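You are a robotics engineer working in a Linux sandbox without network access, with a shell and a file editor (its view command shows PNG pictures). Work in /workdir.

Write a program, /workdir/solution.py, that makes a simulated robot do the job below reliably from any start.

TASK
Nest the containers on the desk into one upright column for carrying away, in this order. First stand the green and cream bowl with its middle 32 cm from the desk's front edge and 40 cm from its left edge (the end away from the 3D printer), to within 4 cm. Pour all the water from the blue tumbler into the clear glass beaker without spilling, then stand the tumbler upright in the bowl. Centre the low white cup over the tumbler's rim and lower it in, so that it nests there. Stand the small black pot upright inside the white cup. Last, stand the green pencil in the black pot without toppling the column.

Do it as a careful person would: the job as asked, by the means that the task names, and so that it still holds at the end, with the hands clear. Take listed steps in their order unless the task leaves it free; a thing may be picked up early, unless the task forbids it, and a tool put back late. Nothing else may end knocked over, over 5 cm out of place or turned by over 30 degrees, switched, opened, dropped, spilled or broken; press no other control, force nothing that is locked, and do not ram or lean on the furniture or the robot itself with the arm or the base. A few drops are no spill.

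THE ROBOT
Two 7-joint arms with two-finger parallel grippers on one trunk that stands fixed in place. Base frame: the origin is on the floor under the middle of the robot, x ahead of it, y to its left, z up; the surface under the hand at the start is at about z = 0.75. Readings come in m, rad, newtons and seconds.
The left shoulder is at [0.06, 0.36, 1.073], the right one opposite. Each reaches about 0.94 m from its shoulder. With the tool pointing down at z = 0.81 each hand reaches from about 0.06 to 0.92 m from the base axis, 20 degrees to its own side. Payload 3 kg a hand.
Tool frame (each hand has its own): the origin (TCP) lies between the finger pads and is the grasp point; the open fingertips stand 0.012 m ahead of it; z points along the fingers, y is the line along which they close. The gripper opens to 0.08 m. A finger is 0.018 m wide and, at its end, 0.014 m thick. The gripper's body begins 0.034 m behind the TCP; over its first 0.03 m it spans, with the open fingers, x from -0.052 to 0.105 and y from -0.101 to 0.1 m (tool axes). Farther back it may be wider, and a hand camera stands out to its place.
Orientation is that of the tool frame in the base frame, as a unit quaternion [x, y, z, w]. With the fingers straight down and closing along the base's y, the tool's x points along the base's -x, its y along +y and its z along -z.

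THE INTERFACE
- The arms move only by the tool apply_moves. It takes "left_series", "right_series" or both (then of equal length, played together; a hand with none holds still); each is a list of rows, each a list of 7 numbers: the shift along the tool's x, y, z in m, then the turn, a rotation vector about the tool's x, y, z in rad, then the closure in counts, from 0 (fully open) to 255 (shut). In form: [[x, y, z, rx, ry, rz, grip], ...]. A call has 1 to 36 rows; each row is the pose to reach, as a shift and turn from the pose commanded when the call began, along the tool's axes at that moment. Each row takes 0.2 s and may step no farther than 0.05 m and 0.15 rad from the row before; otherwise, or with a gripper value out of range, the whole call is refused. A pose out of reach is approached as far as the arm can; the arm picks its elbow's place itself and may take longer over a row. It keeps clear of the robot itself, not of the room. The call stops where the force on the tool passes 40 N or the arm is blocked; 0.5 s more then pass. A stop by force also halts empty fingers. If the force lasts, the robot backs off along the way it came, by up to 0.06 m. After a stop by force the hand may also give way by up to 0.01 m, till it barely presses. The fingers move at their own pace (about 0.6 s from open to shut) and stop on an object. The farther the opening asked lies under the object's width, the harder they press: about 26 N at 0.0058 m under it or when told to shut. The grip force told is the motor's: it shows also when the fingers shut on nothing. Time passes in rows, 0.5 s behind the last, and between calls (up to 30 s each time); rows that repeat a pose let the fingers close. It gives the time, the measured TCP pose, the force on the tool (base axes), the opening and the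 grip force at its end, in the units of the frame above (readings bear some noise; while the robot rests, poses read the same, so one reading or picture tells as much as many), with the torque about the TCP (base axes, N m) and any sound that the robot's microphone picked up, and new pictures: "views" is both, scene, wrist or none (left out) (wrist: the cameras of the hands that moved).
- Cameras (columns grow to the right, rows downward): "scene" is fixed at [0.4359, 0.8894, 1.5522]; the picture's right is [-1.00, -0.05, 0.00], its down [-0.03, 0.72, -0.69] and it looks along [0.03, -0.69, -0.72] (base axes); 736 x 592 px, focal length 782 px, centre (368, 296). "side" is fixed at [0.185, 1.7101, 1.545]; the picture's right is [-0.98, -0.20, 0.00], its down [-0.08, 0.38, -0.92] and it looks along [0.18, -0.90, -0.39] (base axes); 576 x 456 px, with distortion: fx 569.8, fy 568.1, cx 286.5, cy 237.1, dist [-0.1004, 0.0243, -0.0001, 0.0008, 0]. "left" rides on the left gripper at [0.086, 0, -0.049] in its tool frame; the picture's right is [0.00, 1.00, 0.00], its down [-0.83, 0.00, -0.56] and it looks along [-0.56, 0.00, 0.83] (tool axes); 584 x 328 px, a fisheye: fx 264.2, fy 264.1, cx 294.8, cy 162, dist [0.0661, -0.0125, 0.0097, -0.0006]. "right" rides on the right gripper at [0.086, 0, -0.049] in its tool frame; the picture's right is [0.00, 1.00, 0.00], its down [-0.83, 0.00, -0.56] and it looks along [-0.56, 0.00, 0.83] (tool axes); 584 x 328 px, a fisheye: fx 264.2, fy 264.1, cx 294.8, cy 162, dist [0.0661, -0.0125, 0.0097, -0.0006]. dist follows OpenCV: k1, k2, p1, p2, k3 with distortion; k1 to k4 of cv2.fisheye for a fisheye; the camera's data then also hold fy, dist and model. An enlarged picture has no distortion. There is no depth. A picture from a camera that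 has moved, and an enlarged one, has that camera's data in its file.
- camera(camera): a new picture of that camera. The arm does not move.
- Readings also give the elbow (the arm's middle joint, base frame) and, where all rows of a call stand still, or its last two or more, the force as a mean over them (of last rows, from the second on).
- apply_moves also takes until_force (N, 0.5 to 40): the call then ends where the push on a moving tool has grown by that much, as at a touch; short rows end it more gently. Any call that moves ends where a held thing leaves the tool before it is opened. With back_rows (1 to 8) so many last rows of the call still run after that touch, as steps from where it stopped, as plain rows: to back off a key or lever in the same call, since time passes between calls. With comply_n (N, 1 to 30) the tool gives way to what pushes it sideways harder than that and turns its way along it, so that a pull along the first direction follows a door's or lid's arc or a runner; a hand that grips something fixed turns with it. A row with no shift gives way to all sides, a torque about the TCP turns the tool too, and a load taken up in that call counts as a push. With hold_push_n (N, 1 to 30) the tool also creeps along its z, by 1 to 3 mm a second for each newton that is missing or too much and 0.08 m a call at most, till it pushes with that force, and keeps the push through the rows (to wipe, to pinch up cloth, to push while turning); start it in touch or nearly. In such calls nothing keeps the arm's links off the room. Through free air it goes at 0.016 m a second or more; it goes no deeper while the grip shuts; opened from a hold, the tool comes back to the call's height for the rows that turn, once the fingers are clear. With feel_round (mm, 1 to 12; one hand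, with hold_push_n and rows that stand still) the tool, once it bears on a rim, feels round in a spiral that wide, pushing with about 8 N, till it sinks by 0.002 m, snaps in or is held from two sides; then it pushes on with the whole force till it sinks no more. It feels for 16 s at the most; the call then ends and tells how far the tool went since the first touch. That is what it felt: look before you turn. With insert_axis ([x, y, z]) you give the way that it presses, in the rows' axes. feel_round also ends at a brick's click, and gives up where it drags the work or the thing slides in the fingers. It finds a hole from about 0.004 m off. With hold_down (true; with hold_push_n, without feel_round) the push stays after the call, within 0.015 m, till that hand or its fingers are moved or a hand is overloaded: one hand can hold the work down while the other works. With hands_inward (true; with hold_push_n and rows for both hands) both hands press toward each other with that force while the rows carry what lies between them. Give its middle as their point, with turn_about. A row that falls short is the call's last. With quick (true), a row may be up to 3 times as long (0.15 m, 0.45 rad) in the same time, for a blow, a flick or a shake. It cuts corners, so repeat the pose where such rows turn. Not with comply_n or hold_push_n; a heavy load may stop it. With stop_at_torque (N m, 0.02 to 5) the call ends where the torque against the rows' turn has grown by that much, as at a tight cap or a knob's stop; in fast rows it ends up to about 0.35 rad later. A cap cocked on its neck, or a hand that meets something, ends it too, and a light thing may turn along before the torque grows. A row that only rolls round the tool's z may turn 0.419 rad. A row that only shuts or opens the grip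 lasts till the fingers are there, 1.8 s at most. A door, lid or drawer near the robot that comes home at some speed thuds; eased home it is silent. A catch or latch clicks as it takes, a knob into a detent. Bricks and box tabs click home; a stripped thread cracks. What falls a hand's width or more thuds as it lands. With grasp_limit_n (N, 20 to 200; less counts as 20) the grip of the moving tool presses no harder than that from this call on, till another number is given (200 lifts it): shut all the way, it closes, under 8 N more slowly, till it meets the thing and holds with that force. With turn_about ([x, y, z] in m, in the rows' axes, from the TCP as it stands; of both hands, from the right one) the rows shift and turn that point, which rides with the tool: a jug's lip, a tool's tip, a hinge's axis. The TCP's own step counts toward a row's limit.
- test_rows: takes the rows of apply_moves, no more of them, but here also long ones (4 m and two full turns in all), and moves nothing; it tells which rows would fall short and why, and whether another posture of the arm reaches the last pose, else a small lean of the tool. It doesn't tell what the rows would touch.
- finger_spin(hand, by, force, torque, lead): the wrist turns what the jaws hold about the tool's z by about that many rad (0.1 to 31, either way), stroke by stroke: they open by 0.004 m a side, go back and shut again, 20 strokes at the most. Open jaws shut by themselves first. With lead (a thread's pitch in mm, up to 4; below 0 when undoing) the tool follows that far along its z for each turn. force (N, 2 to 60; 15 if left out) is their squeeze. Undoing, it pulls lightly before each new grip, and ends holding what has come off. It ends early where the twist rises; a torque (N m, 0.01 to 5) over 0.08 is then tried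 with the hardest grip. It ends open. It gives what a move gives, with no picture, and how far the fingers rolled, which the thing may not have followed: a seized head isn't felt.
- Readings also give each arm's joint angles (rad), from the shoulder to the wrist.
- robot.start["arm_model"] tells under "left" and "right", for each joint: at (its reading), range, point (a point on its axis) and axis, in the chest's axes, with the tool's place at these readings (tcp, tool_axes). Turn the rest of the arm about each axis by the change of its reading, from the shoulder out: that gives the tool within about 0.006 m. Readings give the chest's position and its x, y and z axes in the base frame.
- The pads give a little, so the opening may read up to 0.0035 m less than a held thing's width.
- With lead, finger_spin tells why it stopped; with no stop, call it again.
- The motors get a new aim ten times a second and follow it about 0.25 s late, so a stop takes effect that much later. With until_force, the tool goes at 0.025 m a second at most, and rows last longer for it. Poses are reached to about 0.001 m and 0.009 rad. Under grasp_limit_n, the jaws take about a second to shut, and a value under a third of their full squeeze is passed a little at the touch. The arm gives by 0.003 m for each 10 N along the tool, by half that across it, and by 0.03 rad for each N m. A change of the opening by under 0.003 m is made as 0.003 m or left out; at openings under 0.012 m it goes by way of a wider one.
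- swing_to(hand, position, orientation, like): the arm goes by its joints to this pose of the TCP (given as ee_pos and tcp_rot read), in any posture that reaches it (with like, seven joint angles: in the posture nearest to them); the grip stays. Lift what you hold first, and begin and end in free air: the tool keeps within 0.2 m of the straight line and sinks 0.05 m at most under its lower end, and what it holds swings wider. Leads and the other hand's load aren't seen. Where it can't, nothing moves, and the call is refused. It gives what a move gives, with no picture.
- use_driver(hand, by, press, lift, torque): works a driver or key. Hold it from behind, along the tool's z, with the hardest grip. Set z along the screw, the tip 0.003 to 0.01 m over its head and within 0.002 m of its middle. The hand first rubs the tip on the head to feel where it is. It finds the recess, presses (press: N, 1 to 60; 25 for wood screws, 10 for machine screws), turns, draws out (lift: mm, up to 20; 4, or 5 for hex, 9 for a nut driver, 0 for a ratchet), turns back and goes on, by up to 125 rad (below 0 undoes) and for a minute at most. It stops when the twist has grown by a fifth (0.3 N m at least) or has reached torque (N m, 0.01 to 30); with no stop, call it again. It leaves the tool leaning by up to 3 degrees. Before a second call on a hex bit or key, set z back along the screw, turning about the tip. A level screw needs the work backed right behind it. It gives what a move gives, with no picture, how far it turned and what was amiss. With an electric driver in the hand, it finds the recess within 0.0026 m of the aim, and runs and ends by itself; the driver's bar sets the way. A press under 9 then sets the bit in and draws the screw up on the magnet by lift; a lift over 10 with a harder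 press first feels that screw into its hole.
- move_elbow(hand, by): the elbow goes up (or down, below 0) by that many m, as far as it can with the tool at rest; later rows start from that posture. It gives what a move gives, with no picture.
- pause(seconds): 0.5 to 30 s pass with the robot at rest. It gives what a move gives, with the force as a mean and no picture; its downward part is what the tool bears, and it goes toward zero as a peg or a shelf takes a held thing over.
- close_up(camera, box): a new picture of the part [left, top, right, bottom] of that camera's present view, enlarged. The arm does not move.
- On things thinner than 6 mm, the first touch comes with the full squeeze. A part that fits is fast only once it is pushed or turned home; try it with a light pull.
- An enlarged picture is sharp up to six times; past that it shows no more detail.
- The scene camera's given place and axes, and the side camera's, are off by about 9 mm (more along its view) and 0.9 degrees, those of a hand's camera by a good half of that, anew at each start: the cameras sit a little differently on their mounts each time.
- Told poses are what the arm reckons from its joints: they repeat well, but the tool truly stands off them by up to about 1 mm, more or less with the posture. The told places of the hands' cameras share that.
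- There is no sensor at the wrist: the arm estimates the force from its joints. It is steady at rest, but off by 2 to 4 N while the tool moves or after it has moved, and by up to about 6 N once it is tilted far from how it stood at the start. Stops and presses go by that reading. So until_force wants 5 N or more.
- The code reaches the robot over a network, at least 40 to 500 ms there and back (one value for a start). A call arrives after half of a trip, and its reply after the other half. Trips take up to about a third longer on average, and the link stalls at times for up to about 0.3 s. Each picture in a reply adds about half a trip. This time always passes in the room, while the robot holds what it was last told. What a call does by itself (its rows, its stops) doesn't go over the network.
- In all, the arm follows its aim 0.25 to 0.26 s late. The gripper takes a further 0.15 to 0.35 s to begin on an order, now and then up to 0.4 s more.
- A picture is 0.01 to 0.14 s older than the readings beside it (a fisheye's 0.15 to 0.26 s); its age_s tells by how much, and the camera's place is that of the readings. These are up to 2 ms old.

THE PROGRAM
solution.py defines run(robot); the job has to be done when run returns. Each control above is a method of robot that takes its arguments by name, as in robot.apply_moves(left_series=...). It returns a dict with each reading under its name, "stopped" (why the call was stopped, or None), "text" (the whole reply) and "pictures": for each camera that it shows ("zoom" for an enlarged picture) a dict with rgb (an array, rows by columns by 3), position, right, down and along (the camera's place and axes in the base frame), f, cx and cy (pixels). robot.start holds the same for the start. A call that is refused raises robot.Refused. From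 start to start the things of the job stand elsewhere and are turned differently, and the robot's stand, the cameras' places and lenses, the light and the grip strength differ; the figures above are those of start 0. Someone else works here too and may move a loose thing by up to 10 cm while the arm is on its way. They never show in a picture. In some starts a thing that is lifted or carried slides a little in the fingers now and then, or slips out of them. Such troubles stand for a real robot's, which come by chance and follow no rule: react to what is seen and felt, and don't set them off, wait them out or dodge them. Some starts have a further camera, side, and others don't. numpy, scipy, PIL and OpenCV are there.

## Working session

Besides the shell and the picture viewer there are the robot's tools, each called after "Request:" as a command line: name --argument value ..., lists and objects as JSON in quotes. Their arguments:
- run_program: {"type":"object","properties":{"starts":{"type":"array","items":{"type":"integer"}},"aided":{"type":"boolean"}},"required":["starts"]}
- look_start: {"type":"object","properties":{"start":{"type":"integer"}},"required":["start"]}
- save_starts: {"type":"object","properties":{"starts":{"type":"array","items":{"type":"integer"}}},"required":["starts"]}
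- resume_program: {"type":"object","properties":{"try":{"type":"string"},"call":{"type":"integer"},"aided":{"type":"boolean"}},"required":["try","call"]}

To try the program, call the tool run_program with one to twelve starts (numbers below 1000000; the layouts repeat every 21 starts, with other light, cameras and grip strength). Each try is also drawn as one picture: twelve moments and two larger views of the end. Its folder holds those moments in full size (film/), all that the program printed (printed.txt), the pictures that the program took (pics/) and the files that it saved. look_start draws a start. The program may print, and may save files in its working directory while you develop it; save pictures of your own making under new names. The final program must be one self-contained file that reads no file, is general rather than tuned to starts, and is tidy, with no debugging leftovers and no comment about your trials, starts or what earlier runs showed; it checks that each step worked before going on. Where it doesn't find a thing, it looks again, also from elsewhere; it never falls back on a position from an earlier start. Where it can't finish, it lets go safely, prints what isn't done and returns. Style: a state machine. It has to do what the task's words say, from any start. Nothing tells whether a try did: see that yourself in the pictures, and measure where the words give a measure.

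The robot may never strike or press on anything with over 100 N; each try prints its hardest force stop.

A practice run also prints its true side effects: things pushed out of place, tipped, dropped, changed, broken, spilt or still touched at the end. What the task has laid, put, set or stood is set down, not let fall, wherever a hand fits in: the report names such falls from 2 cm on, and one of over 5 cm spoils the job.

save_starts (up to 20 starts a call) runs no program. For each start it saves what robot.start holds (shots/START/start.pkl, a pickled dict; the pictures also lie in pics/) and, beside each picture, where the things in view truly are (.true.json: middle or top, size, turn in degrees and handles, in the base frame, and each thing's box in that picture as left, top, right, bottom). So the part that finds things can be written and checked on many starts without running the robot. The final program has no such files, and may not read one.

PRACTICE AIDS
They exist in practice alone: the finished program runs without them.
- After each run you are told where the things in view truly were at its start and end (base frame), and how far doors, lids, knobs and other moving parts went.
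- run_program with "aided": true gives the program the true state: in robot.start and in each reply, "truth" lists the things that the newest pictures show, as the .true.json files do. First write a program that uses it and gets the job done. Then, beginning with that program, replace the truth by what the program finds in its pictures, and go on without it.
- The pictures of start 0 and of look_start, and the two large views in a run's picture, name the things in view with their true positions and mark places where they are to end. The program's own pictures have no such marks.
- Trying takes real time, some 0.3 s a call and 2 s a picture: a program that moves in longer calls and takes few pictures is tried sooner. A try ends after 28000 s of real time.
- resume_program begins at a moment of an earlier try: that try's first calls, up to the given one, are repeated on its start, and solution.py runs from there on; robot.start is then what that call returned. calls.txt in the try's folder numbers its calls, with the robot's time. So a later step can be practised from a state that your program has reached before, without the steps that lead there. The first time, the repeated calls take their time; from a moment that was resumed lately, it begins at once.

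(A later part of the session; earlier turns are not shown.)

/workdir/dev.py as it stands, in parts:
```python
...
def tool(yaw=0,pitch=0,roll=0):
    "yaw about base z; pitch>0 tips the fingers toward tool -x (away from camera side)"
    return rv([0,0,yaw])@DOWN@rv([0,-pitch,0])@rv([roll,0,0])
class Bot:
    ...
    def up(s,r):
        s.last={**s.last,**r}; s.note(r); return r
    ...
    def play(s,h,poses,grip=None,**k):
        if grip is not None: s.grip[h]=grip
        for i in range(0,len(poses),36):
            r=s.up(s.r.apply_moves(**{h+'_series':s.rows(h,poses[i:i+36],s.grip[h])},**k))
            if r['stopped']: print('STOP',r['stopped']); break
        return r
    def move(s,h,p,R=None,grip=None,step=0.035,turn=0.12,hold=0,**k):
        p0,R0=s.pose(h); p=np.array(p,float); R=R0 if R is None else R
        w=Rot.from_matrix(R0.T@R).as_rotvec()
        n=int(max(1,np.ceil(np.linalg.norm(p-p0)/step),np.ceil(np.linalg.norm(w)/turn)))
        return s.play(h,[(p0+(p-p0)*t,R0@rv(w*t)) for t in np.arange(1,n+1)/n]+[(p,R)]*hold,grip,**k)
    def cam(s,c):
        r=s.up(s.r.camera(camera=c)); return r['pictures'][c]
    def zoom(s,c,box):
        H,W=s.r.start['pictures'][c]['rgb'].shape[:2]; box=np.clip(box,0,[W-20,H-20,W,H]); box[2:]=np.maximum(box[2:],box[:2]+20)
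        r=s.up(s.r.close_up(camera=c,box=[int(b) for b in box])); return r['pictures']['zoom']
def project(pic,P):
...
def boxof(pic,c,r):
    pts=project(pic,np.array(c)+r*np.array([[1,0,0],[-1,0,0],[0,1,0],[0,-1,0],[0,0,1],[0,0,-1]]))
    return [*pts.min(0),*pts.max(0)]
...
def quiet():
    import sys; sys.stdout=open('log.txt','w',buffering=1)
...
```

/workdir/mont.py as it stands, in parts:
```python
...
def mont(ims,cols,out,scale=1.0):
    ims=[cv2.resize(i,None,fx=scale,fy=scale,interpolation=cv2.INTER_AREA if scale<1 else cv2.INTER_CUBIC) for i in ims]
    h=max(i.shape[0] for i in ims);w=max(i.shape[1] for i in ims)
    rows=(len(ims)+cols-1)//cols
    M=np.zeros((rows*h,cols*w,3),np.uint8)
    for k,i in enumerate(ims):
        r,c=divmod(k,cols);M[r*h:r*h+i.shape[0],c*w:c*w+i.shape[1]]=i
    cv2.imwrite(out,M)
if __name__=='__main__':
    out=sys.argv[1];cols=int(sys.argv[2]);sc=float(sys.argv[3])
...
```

View /workdir/v/a.png

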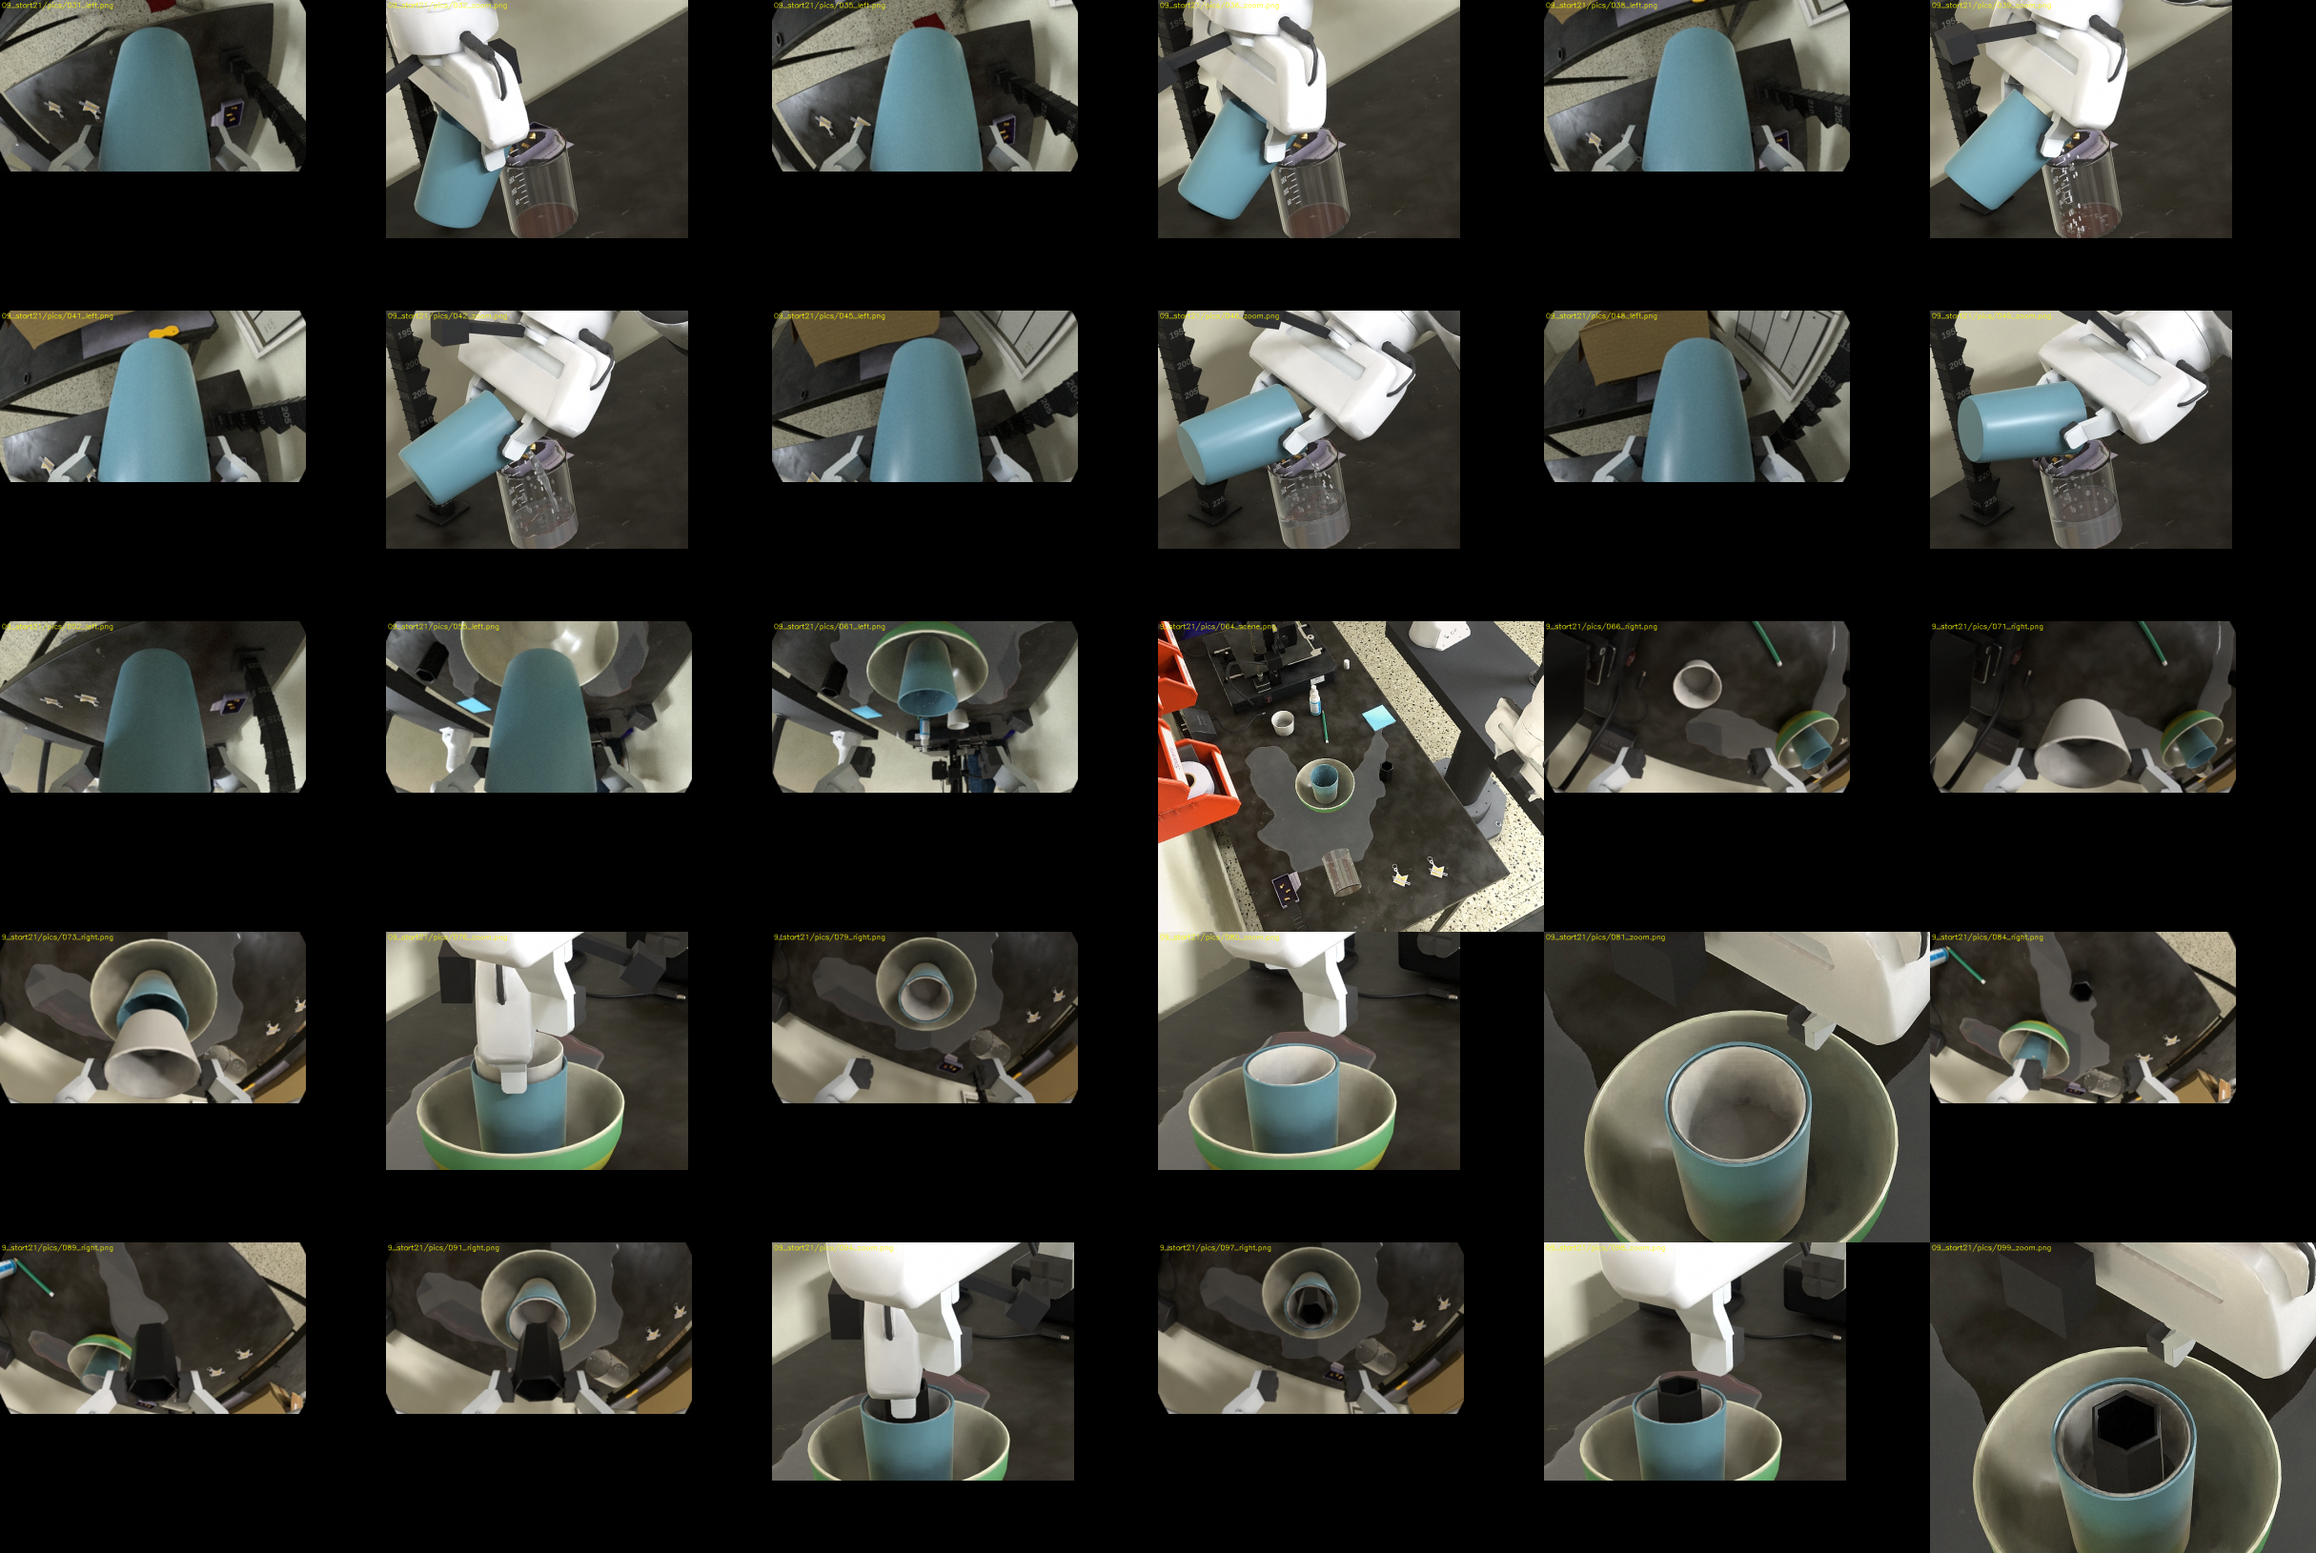

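```bash
cd /workdir
cat > solution.py <<'E'
import sys; sys.path.insert(0,'/workdir')
from dev import *
D=np.radians
def run(robot):
    quiet()
    b=Bot(robot); T=b.truth; Z=np.array([0,0,1.]); rec=[]
    def shot(h,box=None):
        p=b.cam(h) if box is None else b.zoom(h,box); rec.append((h,p,{k:b.last[k] for k in b.last if k not in('pictures','text','truth')}))
    b.move('left',[0.35,0.5,1.15]); b.move('right',[0.35,-0.4,1.15])
    for h,poses in [('left',[(0.52,0.25,1.05,0,-15),(0.58,0.28,1.05,-90,-15),(0.62,0.2,1.05,-175,-25)]),('right',[(0.52,-0.05,1.05,0,-15),(0.55,-0.05,1.05,90,-15),(0.62,-0.03,1.05,175,-25)])]:
        for x,y,z,yaw,pit in poses:
            b.move(h,[x,y,z],tool(D(yaw),D(pit)),hold=1); shot(h); print(h,b.last[h+'_joint angles'],b.last[h+'_elbow'])
        s=1 if h=='left' else -1
        b.move(h,[0.45,0.3*s,1.1],tool(D(-90*s))); b.move(h,[0.35,0.45*s,1.15],tool(0)); print(h,b.last[h+'_joint angles'],b.last[h+'_elbow'])
        r=b.up(robot.move_elbow(hand=h,by=0.2)); print(h,b.last[h+'_joint angles'],b.last[h+'_elbow'],r['text'][-200:])
    b.move('left',[0.5,0.3,1.05],tool(D(-90),D(45)))
    for yaw,g in [(0,0),(90,0),(90,255)]:
        b.move('right',[0.5,-0.08,0.98],tool(D(yaw)),grip=g,hold=3); p=b.cam('left'); shot('left',boxof(p,[0.5,-0.08,1.07],0.13)); shot('left',boxof(p,[0.5,-0.08,1.0],0.065))
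    pickle.dump(rec,open('rec.pkl','wb'))
E
```

```text
(no output)
```

Request:
run_program --starts '[0]' --aided true

```text
start 0: the program ran to its end; ended at 61 s after 33 calls; force stops 0; side effects: none; picture: runs/010_start0/film.png
truly, at the start (base frame, m): bowl middle [0.789, 0.045, 0.783], turned 177.0 degrees; black desk top top [0.65, 0.12, 0.75], turned -90.0 degrees; water tumbler middle [0.421, 0.335, 0.798], turned 41.0 degrees; lab beaker middle [0.735, 0.394, 0.797], turned 110.0 degrees; bowl top [0.789, 0.045, 0.754], turned 177.0 degrees; desiccant cup middle [0.691, -0.171, 0.773], turned 67.0 degrees; printed pot middle [0.497, 0.116, 0.779], turned -82.0 degrees; silica cup top [0.691, -0.171, 0.754], turned 67.0 degrees; pencil middle [0.577, -0.124, 0.754], turned -108.0 degrees; tool stand top [0.497, 0.116, 0.754], turned -82.0 degrees; print head lead middle [0.616, -0.309, 1.046]; spray button middle [0.578, -0.19, 0.858], slid to -0.0 (shut 0.0, open 0.004); gantry end stop middle [0.663, -0.274, 0.886], slid to -0.0 (shut 0.0, open 0.002); spray bottle middle [0.578, -0.19, 0.798], turned -142.0 degrees; gantry lead middle [0.761, -0.268, 0.896]; print head middle [0.588, -0.378, 0.925], slid to 0.0 (shut 0.0, open 0.17)
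truly, at the end (base frame, m): bowl middle [0.789, 0.045, 0.783], turned 177.0 degrees; black desk top top [0.65, 0.12, 0.75], turned -90.0 degrees; water tumbler middle [0.421, 0.335, 0.798], turned 41.0 degrees; lab beaker middle [0.735, 0.394, 0.797], turned 110.0 degrees; bowl top [0.789, 0.045, 0.754], turned 177.0 degrees; desiccant cup middle [0.691, -0.171, 0.773], turned 67.0 degrees; printed pot middle [0.497, 0.116, 0.779], turned -82.0 degrees; silica cup top [0.691, -0.171, 0.754], turned 67.0 degrees; pencil middle [0.577, -0.124, 0.754], turned -108.0 degrees; tool stand top [0.497, 0.116, 0.754], turned -82.0 degrees; spray button middle [0.578, -0.19, 0.858], slid to -0.0 (shut 0.0, open 0.004); spray bottle middle [0.578, -0.19, 0.798], turned -142.0 degrees; sticky note middle [0.412, -0.084, 0.754], its own corners [[0.371, -0.05, 0.753], [0.377, -0.125, 0.753], [0.452, -0.119, 0.754], [0.446, -0.044, 0.754]], 100% lying open; sticky note pad middle [0.411, -0.085, 0.751], turned -85.0 degrees; print head lead middle [0.616, -0.309, 1.046]; gantry end stop middle [0.663, -0.274, 0.886], slid to -0.0 (shut 0.0, open 0.002)
truly, parts that move: spray button slides from 0 (shut) to 4 (open) mm: -0 at the start, -0 to -0 on the way, -0 at the end; gantry end stop slides from 0 (shut) to 2 (open) mm: -0 at the start, -0 to -0 on the way, -0 at the end; print head slides from 0 (shut) to 170 (open) mm: 0 at the start, 0 to 0 on the way, 0 at the end; printer gantry slides from 0 (shut) to 200 (open) mm: -0 at the start, -0 to -0 on the way, -0 at the end; print bed slides from 0 (shut) to 120 (open) mm: 0 at the start, 0 to 0 on the way, 0 at the end
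```

```bash
cd /workdir; d=$(ls -d runs/*|tail -1); cut -c1-300 $d/log.txt; cat > ov.py <<'E'
from dev import *; import glob,sys; from mont import mont
d=sorted(glob.glob('runs/010*'))[-1]; rec=pickle.load(open(d+'/rec.pkl','rb'))
mont([r[1]['rgb'][...,::-1].copy() for r in rec[:6]],3,'v/b.png')
ims=[]
for h,p,L in rec[6:]:
    im=p['rgb'][...,::-1].copy(); P=np.array(L['right_ee_pos']); R=Rot.from_quat(L['right_tcp_rot']).as_matrix()
    side=0 if abs(R[0,0])>0.5 else 1
    for a in np.arange(-0.12,0.121,0.02):
        for z in np.arange(-0.26,0.021,0.02):
            q=np.zeros(3); q[side]=a; q[2]=z
            u=project(p,P+R@q); cv2.circle(im,tuple(int(round(v)) for v in u),2,(0,0,255) if abs(a)<1e-6 or abs(z)<1e-6 else (0,255,0),-1)
    ims.append(im)
mont(ims[0::2]+ims[1::2],3,'v/a.png')
E
python3 ov.py
```

```text
left [0.147, -0.051, 0.066, 2.147, 0.059, 1.302, 0.185] [0.125, 0.345, 1.393]
left [0.155, -0.014, 0.075, 2.136, -0.29, 1.094, -1.196] [0.1359, 0.3419, 1.39]
left [0.206, -0.021, 0.082, 2.288, -0.328, 0.494, -2.503] [0.1319, 0.3378, 1.3911]
left [-0.391, -0.829, 0.066, 2.587, 0.049, 1.377, -0.356] [-0.102, 0.287, 1.3469]
left [-0.389, -0.827, 0.066, 2.587, 0.049, 1.377, -0.358] [-0.1019, 0.2882, 1.3471] les: [0.182, -0.897, -0.232, 2.604, -0.183, 1.422, 0.063]
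right_elbow: [-0.1299, -0.4139, 1.3331]
chest position: [0.0, -0.0001, 1.0732]
chest axes: [[1.0, 0.0, 0.0], [0.0, 1.0, 0.0], [0.0, 0.0, 1.0]]
right [0.445, 0.173, 0.108, 1.868, 0.12, 1.33, 0.515] [0.1779, -0.2939, 1.37]
right [0.419, 0.202, 0.225, 1.845, -0.269, 1.265, -0.824] [0.1831, -0.2851, 1.3661]
right [0.284, 0.188, 0.297, 1.995, -0.51, 0.674, -2.135] [0.1849, -0.2982, 1.3691]
right [-0.375, -0.833, 0.058, 2.587, 0.04, 1.382, -0.344] [-0.1038, -0.2898, 1.3469]
right [-0.375, -0.833, 0.058, 2.585, 0.038, 1.384, -0.346] [-0.1038, -0.2898, 1.3469] lbow: [-0.1038, -0.2898, 1.3469]
right hand out of reach, approached as far as the arm can: row 1
chest position: [0.0, -0.0001, 1.0732]
chest axes: [[1.0, 0.0, 0.0], [0.0, 1.0, 0.0], [0.0, 0.0, 1.0]]
```

View /workdir/v/a.png

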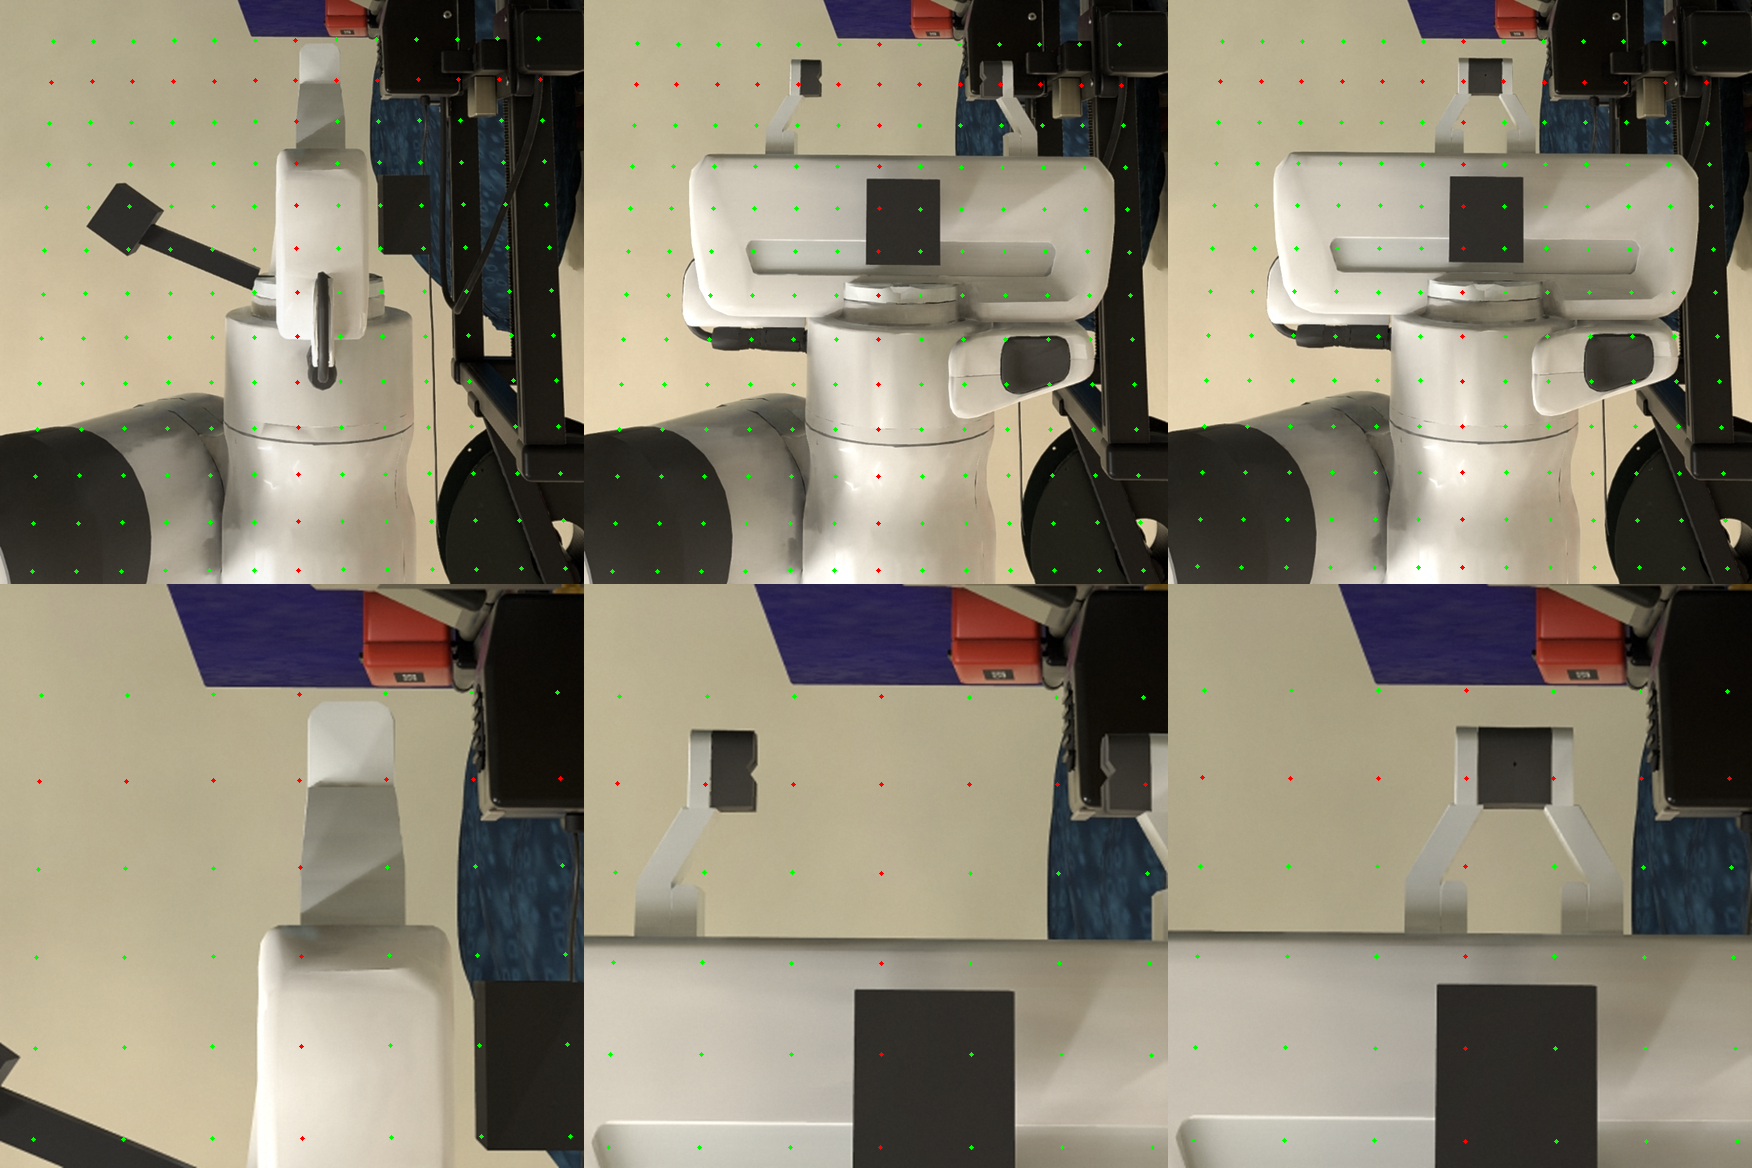

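View /workdir/v/b.png

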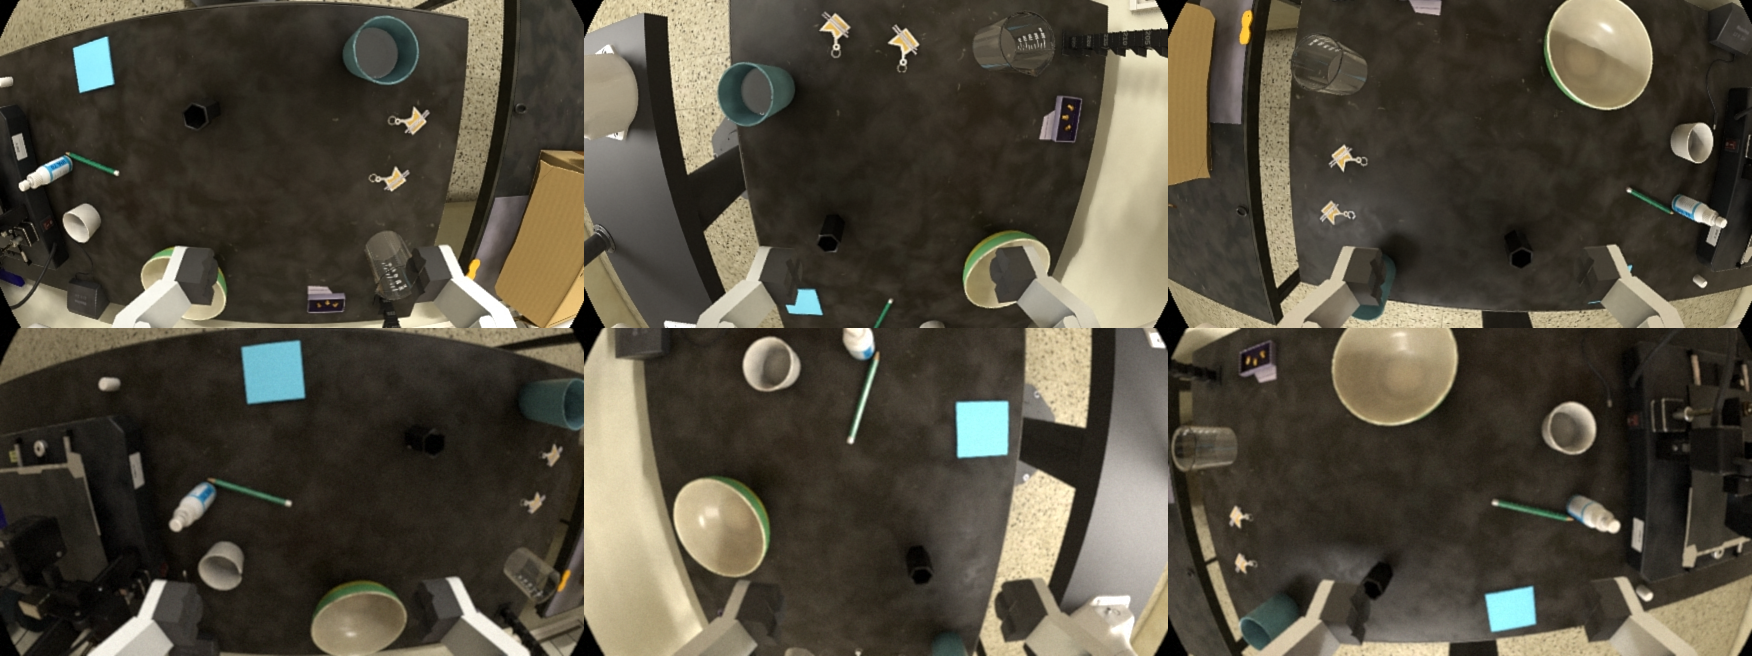

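```bash
cd /workdir
cat > ov2.py <<'E'
from dev import *; import glob,sys,json; from mont import mont
B=[((0.07,-1.2,0),(0.50,-0.765,0.075)),((0.18,-1.2,0),(0.46,-0.755,0.22)),((0.24,-1.2,0),(0.36,-0.755,0.65)),((0.56,-1.2,0.45),(0.7,0.0,0.8)),((0.495,-0.105,0),(0.545,-0.055,0.245)),((0.51,-0.78,0),(0.60,-0.66,0.06)),((0.47,-0.24,0),(0.54,-0.16,0.02)),((0,-1.2,-0.001),(0.6,0,0)),((0.2,0.12,0),(0.6,0.45,0.22))]
ims=[]
for s,c in [(3,'side'),(4,'side'),(6,'side'),(7,'side'),(3,'scene'),(2,'scene')]:
    d=pickle.load(open(f'shots/{s}/start.pkl','rb')); p=d['pictures'][c]
    dk=[t for t in json.load(open(f'shots/{s}/pics/000_{c}.true.json'))['things'] if t['name']=='black desk top'][0]['top']; cr=np.array(dk)+[-.3,.38,0]
    im=(255*(p['rgb'][...,::-1]/255.)**0.6).astype(np.uint8).copy()
    for k,(lo,hi) in enumerate(B):
        V=np.array([[x,y,z] for x in(lo[0],hi[0]) for y in(lo[1],hi[1]) for z in(lo[2],hi[2])])+cr
        for i in range(8):
            for j in (1,2,4):
                if not i&j:
                    P=np.linspace(V[i],V[i|j],20); q=(P-p['position']); ok=q@p['along']>0.7*np.linalg.norm(q,axis=1)
                    if ok.sum()>1: cv2.polylines(im,[project(p,P[ok]).astype(np.int32)],False,[(0,0,255),(0,255,0),(255,255,0),(255,0,255),(0,255,255)][k%5],1)
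    ims.append(im)
mont(ims,3,'v/a.png',0.9)
E
python3 ov2.py
```

```text
(no output)
```

View /workdir/v/a.png

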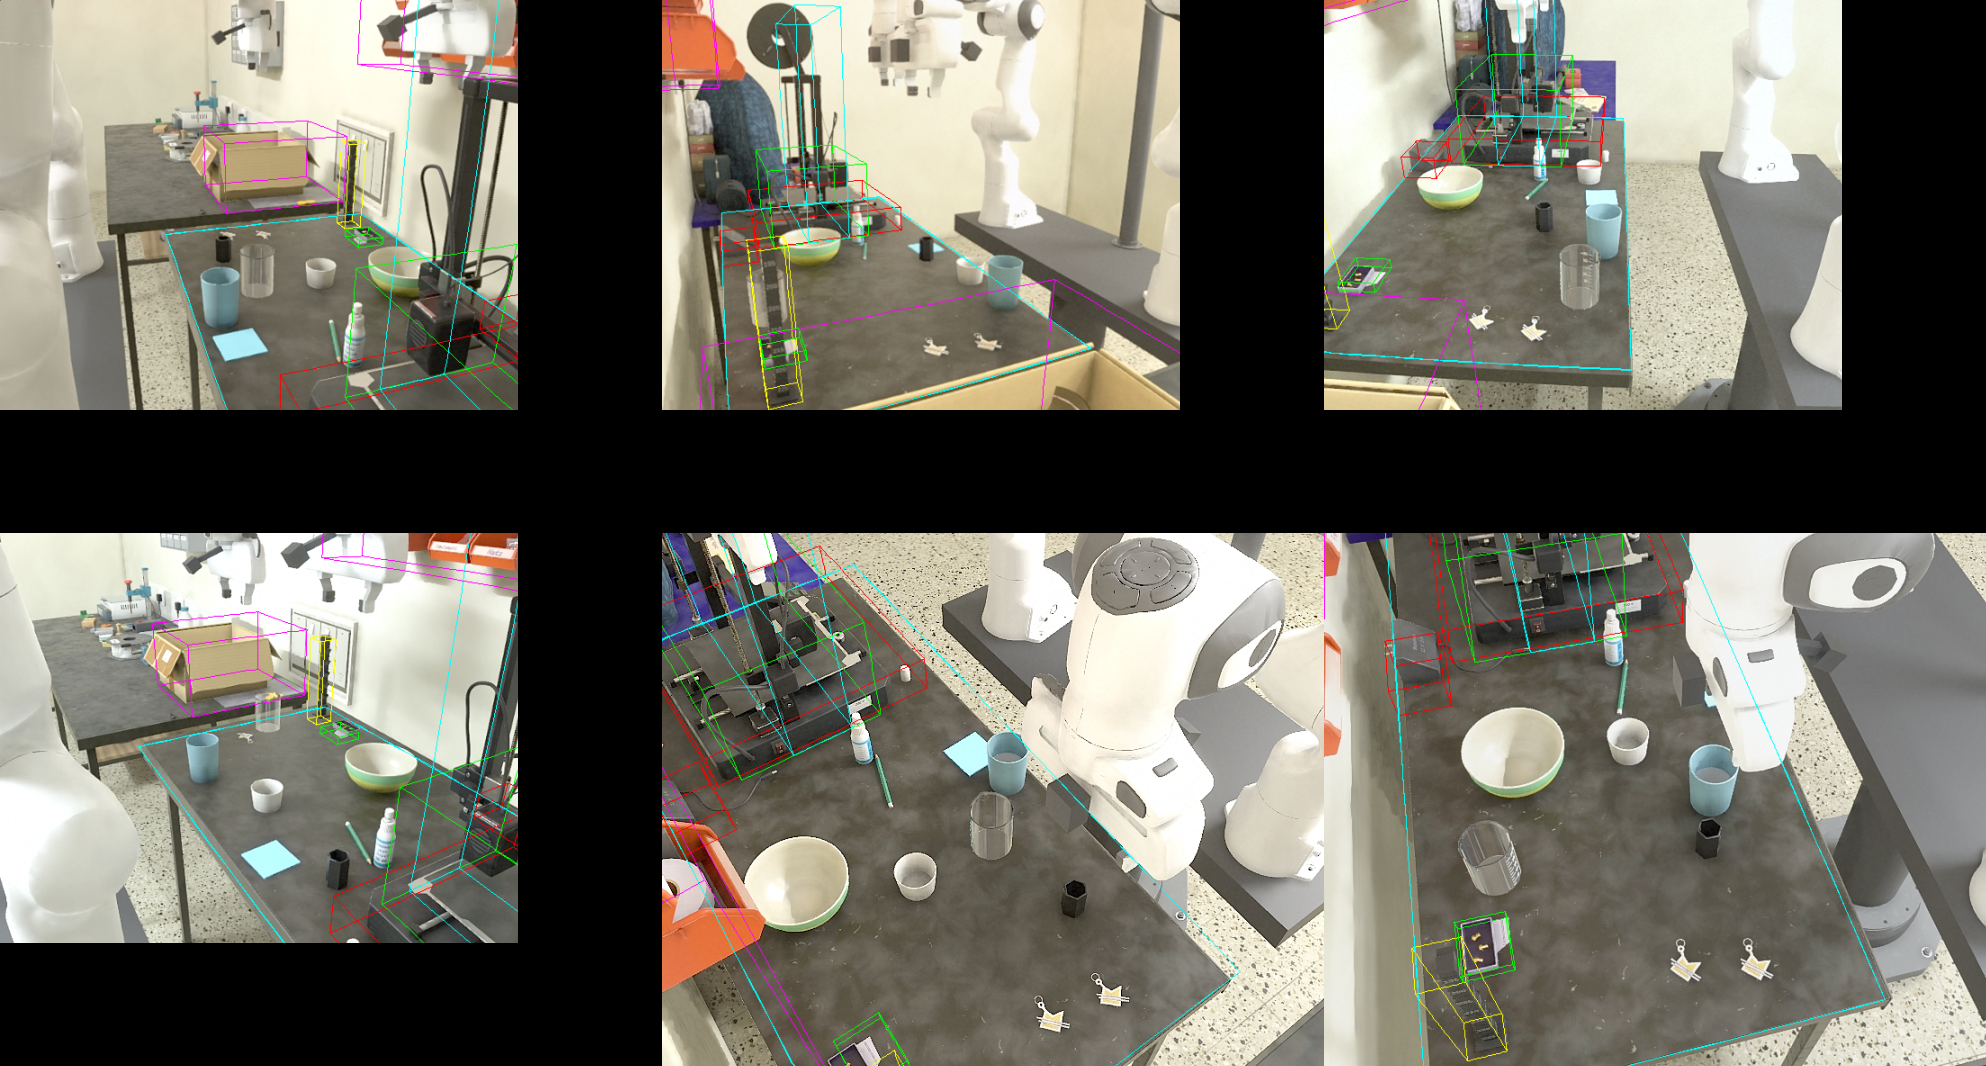

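```bash
cd /workdir; mkdir -p src; cat > src/a_base.py <<'E'
"""Nest the containers on the desk into one column: bowl, tumbler, cup, pot, pencil.

Both hand cameras survey the desk and are calibrated on what they see.  A state machine then
works through the job.  Each step looks at its thing again from close by, plans a clear way,
checks the grip and checks the result.

A tool pose is [x, y, z, yaw, pitch, roll] in the base frame.  With all angles zero the fingers
point down and the camera is on the robot's side.  Yaw is about the vertical and is not wrapped,
so that it tells how far the wrist is wound.  Pitch tips the fingers away from the camera's side.
"""
from dataclasses import dataclass, replace
from enum import Enum, auto

import cv2
import numpy as np
from scipy import ndimage
from scipy.spatial.transform import Rotation

UP = np.array([0.0, 0.0, 1.0])
DESK_Z = 0.75
BOWL_SPOT = (0.32, -0.40)


class Setback(Exception):
    """A step did not work out; the state machine recovers and tries again."""


# --------------------------------------------------------------------------------------------
# Geometry

def unit(v):
    v = np.asarray(v, float)
    return v / np.maximum(np.linalg.norm(v, axis=-1, keepdims=True), 1e-12)


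def dot(a, b):
    return np.sum(a * b, axis=-1)


def heading(angle):
    return np.stack([np.cos(angle), np.sin(angle), np.zeros_like(angle, float)], -1)


def turn(axis, angle):
    """Rotation matrices about one unit axis, for any array of angles."""
    k = np.cross(np.eye(3), axis)
    angle = np.asarray(angle, float)[..., None, None]
    return np.eye(3) + np.sin(angle) * k + (1 - np.cos(angle)) * (k @ k)


def frame(pose):
    """The tool's axes (columns) at one or many poses."""
    pose = np.asarray(pose, float)
    x, y, z = np.eye(3)
    return turn(z, pose[..., 3]) @ turn(y, np.pi - pose[..., 4]) @ turn(x, pose[..., 5])


def tilt_of(up):
    """The pitch and roll at which the direction `up`, given in tool axes, is vertical."""
    return np.arcsin(np.clip(-up[0], -1, 1)), np.arctan2(-up[1], -up[2])


def pose_from(position, axes, near_yaw):
    pitch, roll = tilt_of(axes[2])
    rest = axes @ frame([0, 0, 0, 0, pitch, roll]).T
    yaw = np.arctan2(rest[1, 0], rest[0, 0])
    return np.array([*position, near_yaw + (yaw - near_yaw + np.pi) % (2 * np.pi) - np.pi, pitch, roll])


def shifted(pose, shift):
    """The pose(s) moved by a shift in base axes."""
    shift = np.asarray(shift, float)
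    return pose + np.concatenate([shift, np.zeros_like(shift)], -1)


def raised(pose, height):
    return shifted(pose, np.multiply.outer(height, UP))


def carried(pose, spheres):
    """Spheres [x, y, z, radius] given in tool axes, as they lie at the pose(s)."""
    centres = pose[..., None, :3] + spheres[:, :3] @ np.swapaxes(frame(pose), -1, -2)
    return np.concatenate([centres, np.broadcast_to(spheres[:, 3:], centres.shape[:-1] + (1,))], -1)


def side_axes(axis):
    """Two unit vectors square to the axis and to each other."""
    first = unit(np.cross(axis, [0.48, 0.6, 0.64]))
    return first, np.cross(axis, first)


# --------------------------------------------------------------------------------------------
# The things and the room

@dataclass(frozen=True)
class Shape:
    """A thing as a blunt cone.  `tone` weighs red, green and blue so that it stands out."""
    name: str
    height: float
    foot_radius: float
    rim_radius: float
    tone: tuple
    floor: float = 0.0


BOWL = Shape("bowl", 0.066, 0.058, 0.078, (1, 0, 0), floor=0.004)
TUMBLER = Shape("tumbler", 0.095, 0.031, 0.036, (-1, 0.5, 0.5), floor=0.049)
BEAKER = Shape("beaker", 0.095, 0.036, 0.0365, (0.33, 0.34, 0.33))
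CUP = Shape("cup", 0.045, 0.027, 0.033, (1, 0, 0), floor=0.004)
POT = Shape("pot", 0.058, 0.018, 0.018, (-0.33, -0.34, -0.33), floor=0.004)
PENCIL = Shape("pencil", 0.127, 0.0036, 0.0036, (-1, 1, 0))
BOTTLE = Shape("spray bottle", 0.114, 0.0155, 0.0155, (0, 0, 1))
COLUMN = (BOWL, TUMBLER, CUP, POT, PENCIL)


@dataclass(frozen=True, eq=False)
class Thing:
    """A shape at a place: `foot` is the middle of its bottom, `axis` points to its top."""
    shape: Shape
    foot: np.ndarray
    axis: np.ndarray

    @property
    def top(self):
        return self.foot + self.shape.height * self.axis

    @property
    def middle(self):
        return (self.foot + self.top) / 2

    @property
    def upright(self):
        return self.axis[2] > 0.97

    def moved(self, shift, rotation=np.eye(3), about=np.zeros(3)):
        return Thing(self.shape, about + rotation @ (self.foot - about) + shift, rotation @ self.axis)

    def reversed(self):
        return Thing(self.shape, self.top, -self.axis)

    def in_tool(self, pose):
        axes = frame(pose)
        return self.moved(-axes.T @ pose[:3], axes.T)

    def in_base(self, pose):
        return self.moved(pose[:3], frame(pose))

    def distance_to(self, other):
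        """How far the end that moved most is from where it is on `other`."""
        return max(np.linalg.norm(self.foot - other.foot), np.linalg.norm(self.top - other.top))

    def spheres(self):
        """Points on the thing's surface, as spheres of no size."""
        a, b = side_axes(self.axis)
        angle = np.linspace(0, 2 * np.pi, 16 if self.shape is BOWL else 10, endpoint=False)[:, None]
        ring = np.cos(angle) * a + np.sin(angle) * b
        points = [self.foot[None]]
        for part in np.linspace(0, 1, 4):
            radius = self.shape.foot_radius + part * (self.shape.rim_radius - self.shape.foot_radius)
            points.append(self.foot + part * self.shape.height * self.axis + radius * ring)
        return np.pad(np.concatenate(points), ((0, 0), (0, 1)))


# Space to keep out of, as (x range, y range, z range) from the desk's front left corner.
KEEP_OUT = np.array([
    [(0.10, 0.48), (-1.25, -0.765), (0.0, 0.085)],    # printer base and bed
    [(0.19, 0.47), (-1.25, -0.752), (0.0, 0.24)],     # print head, motor and leads
    [(0.23, 0.38), (-1.25, -0.752), (0.0, 0.70)],     # printer frame and spool
    [(0.51, 0.62), (-0.80, -0.655), (0.0, 0.07)],     # power supply
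    [(0.465, 0.62), (-0.245, -0.155), (0.0, 0.02)],   # small parts along the wall
    [(0.49, 0.62), (-0.11, -0.05), (0.0, 0.25)],      # printed tower
    [(0.60, 0.90), (-1.50, 1.00), (0.0, 1.50)],       # wall
    [(0.50, 0.62), (-1.25, 0.00), (0.45, 1.00)],      # bins on the wall
    [(0.13, 0.62), (0.10, 0.60), (0.0, 0.24)],        # carton on the next desk
])
DESK_SIZE = np.array([0.60, 0.76])


class Room:
    """Where things are.  Every obstacle is an upright prism with a rounded-rectangle plan."""

    def __init__(self):
        self.corner = None
        self.desk_axes = np.eye(3)
        self.things = {}
        self.stacked = []

    def on_desk(self, x, y):
        """The base-frame point that lies x behind the front edge and -y from the left edge."""
        return self.corner + np.multiply.outer(x, self.desk_axes[:, 0]) + np.multiply.outer(y, self.desk_axes[:, 1])

    def within_desk(self, points, margin=0.0):
        local = (points - self.corner) @ self.desk_axes
        return ((local[..., 0] > margin) & (local[..., 0] < DESK_SIZE[0] - margin)
                & (local[..., 1] < -margin) & (local[..., 1] > margin - DESK_SIZE[1]))

    def prisms(self, skip):
        """Rows of [x, y, cos, sin, half length, half width, corner radius, bottom, top]."""
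        rows = []
        for (x0, x1), (y0, y1), (z0, z1) in KEEP_OUT:
            centre = self.on_desk((x0 + x1) / 2, (y0 + y1) / 2)
            rows.append([*centre[:2], *self.desk_axes[:2, 0], (x1 - x0) / 2, (y1 - y0) / 2, 0,
                         DESK_Z + z0, DESK_Z + z1])
        for shape, thing in self.things.items():
            if shape not in skip:
                level = np.hypot(*thing.axis[:2])
                along = thing.axis[:2] / level if level > 1e-6 else (1, 0)
                top = max(thing.foot[2], thing.top[2]) + level * shape.rim_radius
                rows.append([*thing.middle[:2], *along, level * shape.height / 2, 0, shape.rim_radius, DESK_Z, top])
        return np.array(rows)

    def plan_distance(self, spheres, skip):
        prisms = self.prisms(skip)
        x, y, cos, sin, length, width, radius = prisms[:, :7].T
        dx, dy = spheres[..., 0:1] - x, spheres[..., 1:2] - y
        along = np.maximum(np.abs(dx * cos + dy * sin) - length, 0)
        across = np.maximum(np.abs(dy * cos - dx * sin) - width, 0)
        return np.maximum(np.hypot(along, across) - radius, 0), prisms[:, 7], prisms[:, 8]

    def gap(self, spheres, skip=()):
        """The least distance from each set of spheres to any obstacle (not the desk top)."""
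        level, bottom, top = self.plan_distance(spheres, skip)
        z = spheres[..., 2:3]
        upright = np.maximum(np.maximum(z - top, bottom - z), 0)
        return (np.hypot(level, upright).min(-1) - spheres[..., 3]).min(-1)

    def lift_needed(self, spheres, margin, skip=()):
        """How far each set of spheres has to rise to pass over everything by the margin."""
        level, bottom, top = self.plan_distance(spheres, skip)
        reach = (spheres[..., 3] + margin[..., None])[..., None]
        over = top + np.sqrt(np.maximum(reach ** 2 - level ** 2, 0)) - spheres[..., 2:3]
        return np.where((level < reach) & (bottom <= DESK_Z), over, -np.inf).max((-1, -2))


def height_over_desk(spheres):
    return (spheres[..., 2] - spheres[..., 3]).min(-1) - DESK_Z


# --------------------------------------------------------------------------------------------
# The arms

FULL_OPENING = 0.08
FINGER_TIP = 0.012
FINGER_HALF_WIDTH = 0.009

HAND = np.array(
    [(x, y, -0.044, 0.0105) for x in (-0.011, 0.011) for y in np.linspace(-0.091, 0.091, 11)]
    + [(0, y, z, 0.028) for z in (-0.068, -0.095) for y in np.linspace(-0.078, 0.078, 7)]
    + [(-0.037, 0, z, 0.022) for z in (-0.06, -0.074)]
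    + [(0.094, 0, -0.066, 0.021), (0.068, 0, -0.08, 0.012), (0.046, 0, -0.09, 0.012)]
    + [(-0.018, y, -0.132, 0.036) for y in (-0.06, 0.06)]
    + [(0, 0, z, 0.049) for z in (-0.135, -0.16, -0.19, -0.22, -0.25)])


def fingers(opening):
    half = opening / 2
    one = np.array([(-0.003, half + 0.007, 0.005, 0.008), (0.003, half + 0.007, 0.005, 0.008),
                    (0, half + 0.009, -0.008, 0.011), (0, half + 0.017, -0.023, 0.012)])
    return np.concatenate([one, one * [1, -1, 1, 1]])


class Link:
    """Passes calls to the robot and keeps its newest readings."""

    def __init__(self, robot):
        self.robot = robot
        self.readings = dict(robot.start)

    def call(self, name, **arguments):
        try:
            reply = getattr(self.robot, name)(**arguments)
        except self.robot.Refused as refusal:
            raise Setback(f"the robot refused {name}: {refusal}") from refusal
        self.readings.update(reply)
        return reply


@dataclass(frozen=True)
class Pace:
    """The longest step and turn of one row, and over how many rows the speed builds up."""
    step: float
    angle: float
    ramp: int


FREE = Pace(0.038, 0.125, 2)
CARRY = Pace(0.022, 0.09, 2)
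BRIMFUL = Pace(0.016, 0.06, 3)
CREEP = Pace(0.008, 0.04, 1)
POURING = Pace(0.004, 0.028, 2)


class Arm:
    """One arm: its kinematics, its moves and what it holds (a Thing in tool axes)."""

    MOST_ROWS = 36
    EASY_POSTURE = np.array([0.3, 0.1, 0.0, 2.0, 0.0, 1.25, 0.3])

    def __init__(self, link, side):
        self.link, self.side = link, side
        self.outward = 1 if side == "left" else -1
        model = link.readings["arm_model"][side]
        chest = np.array(link.readings["chest position"])
        self.zero = np.array(model["at"])
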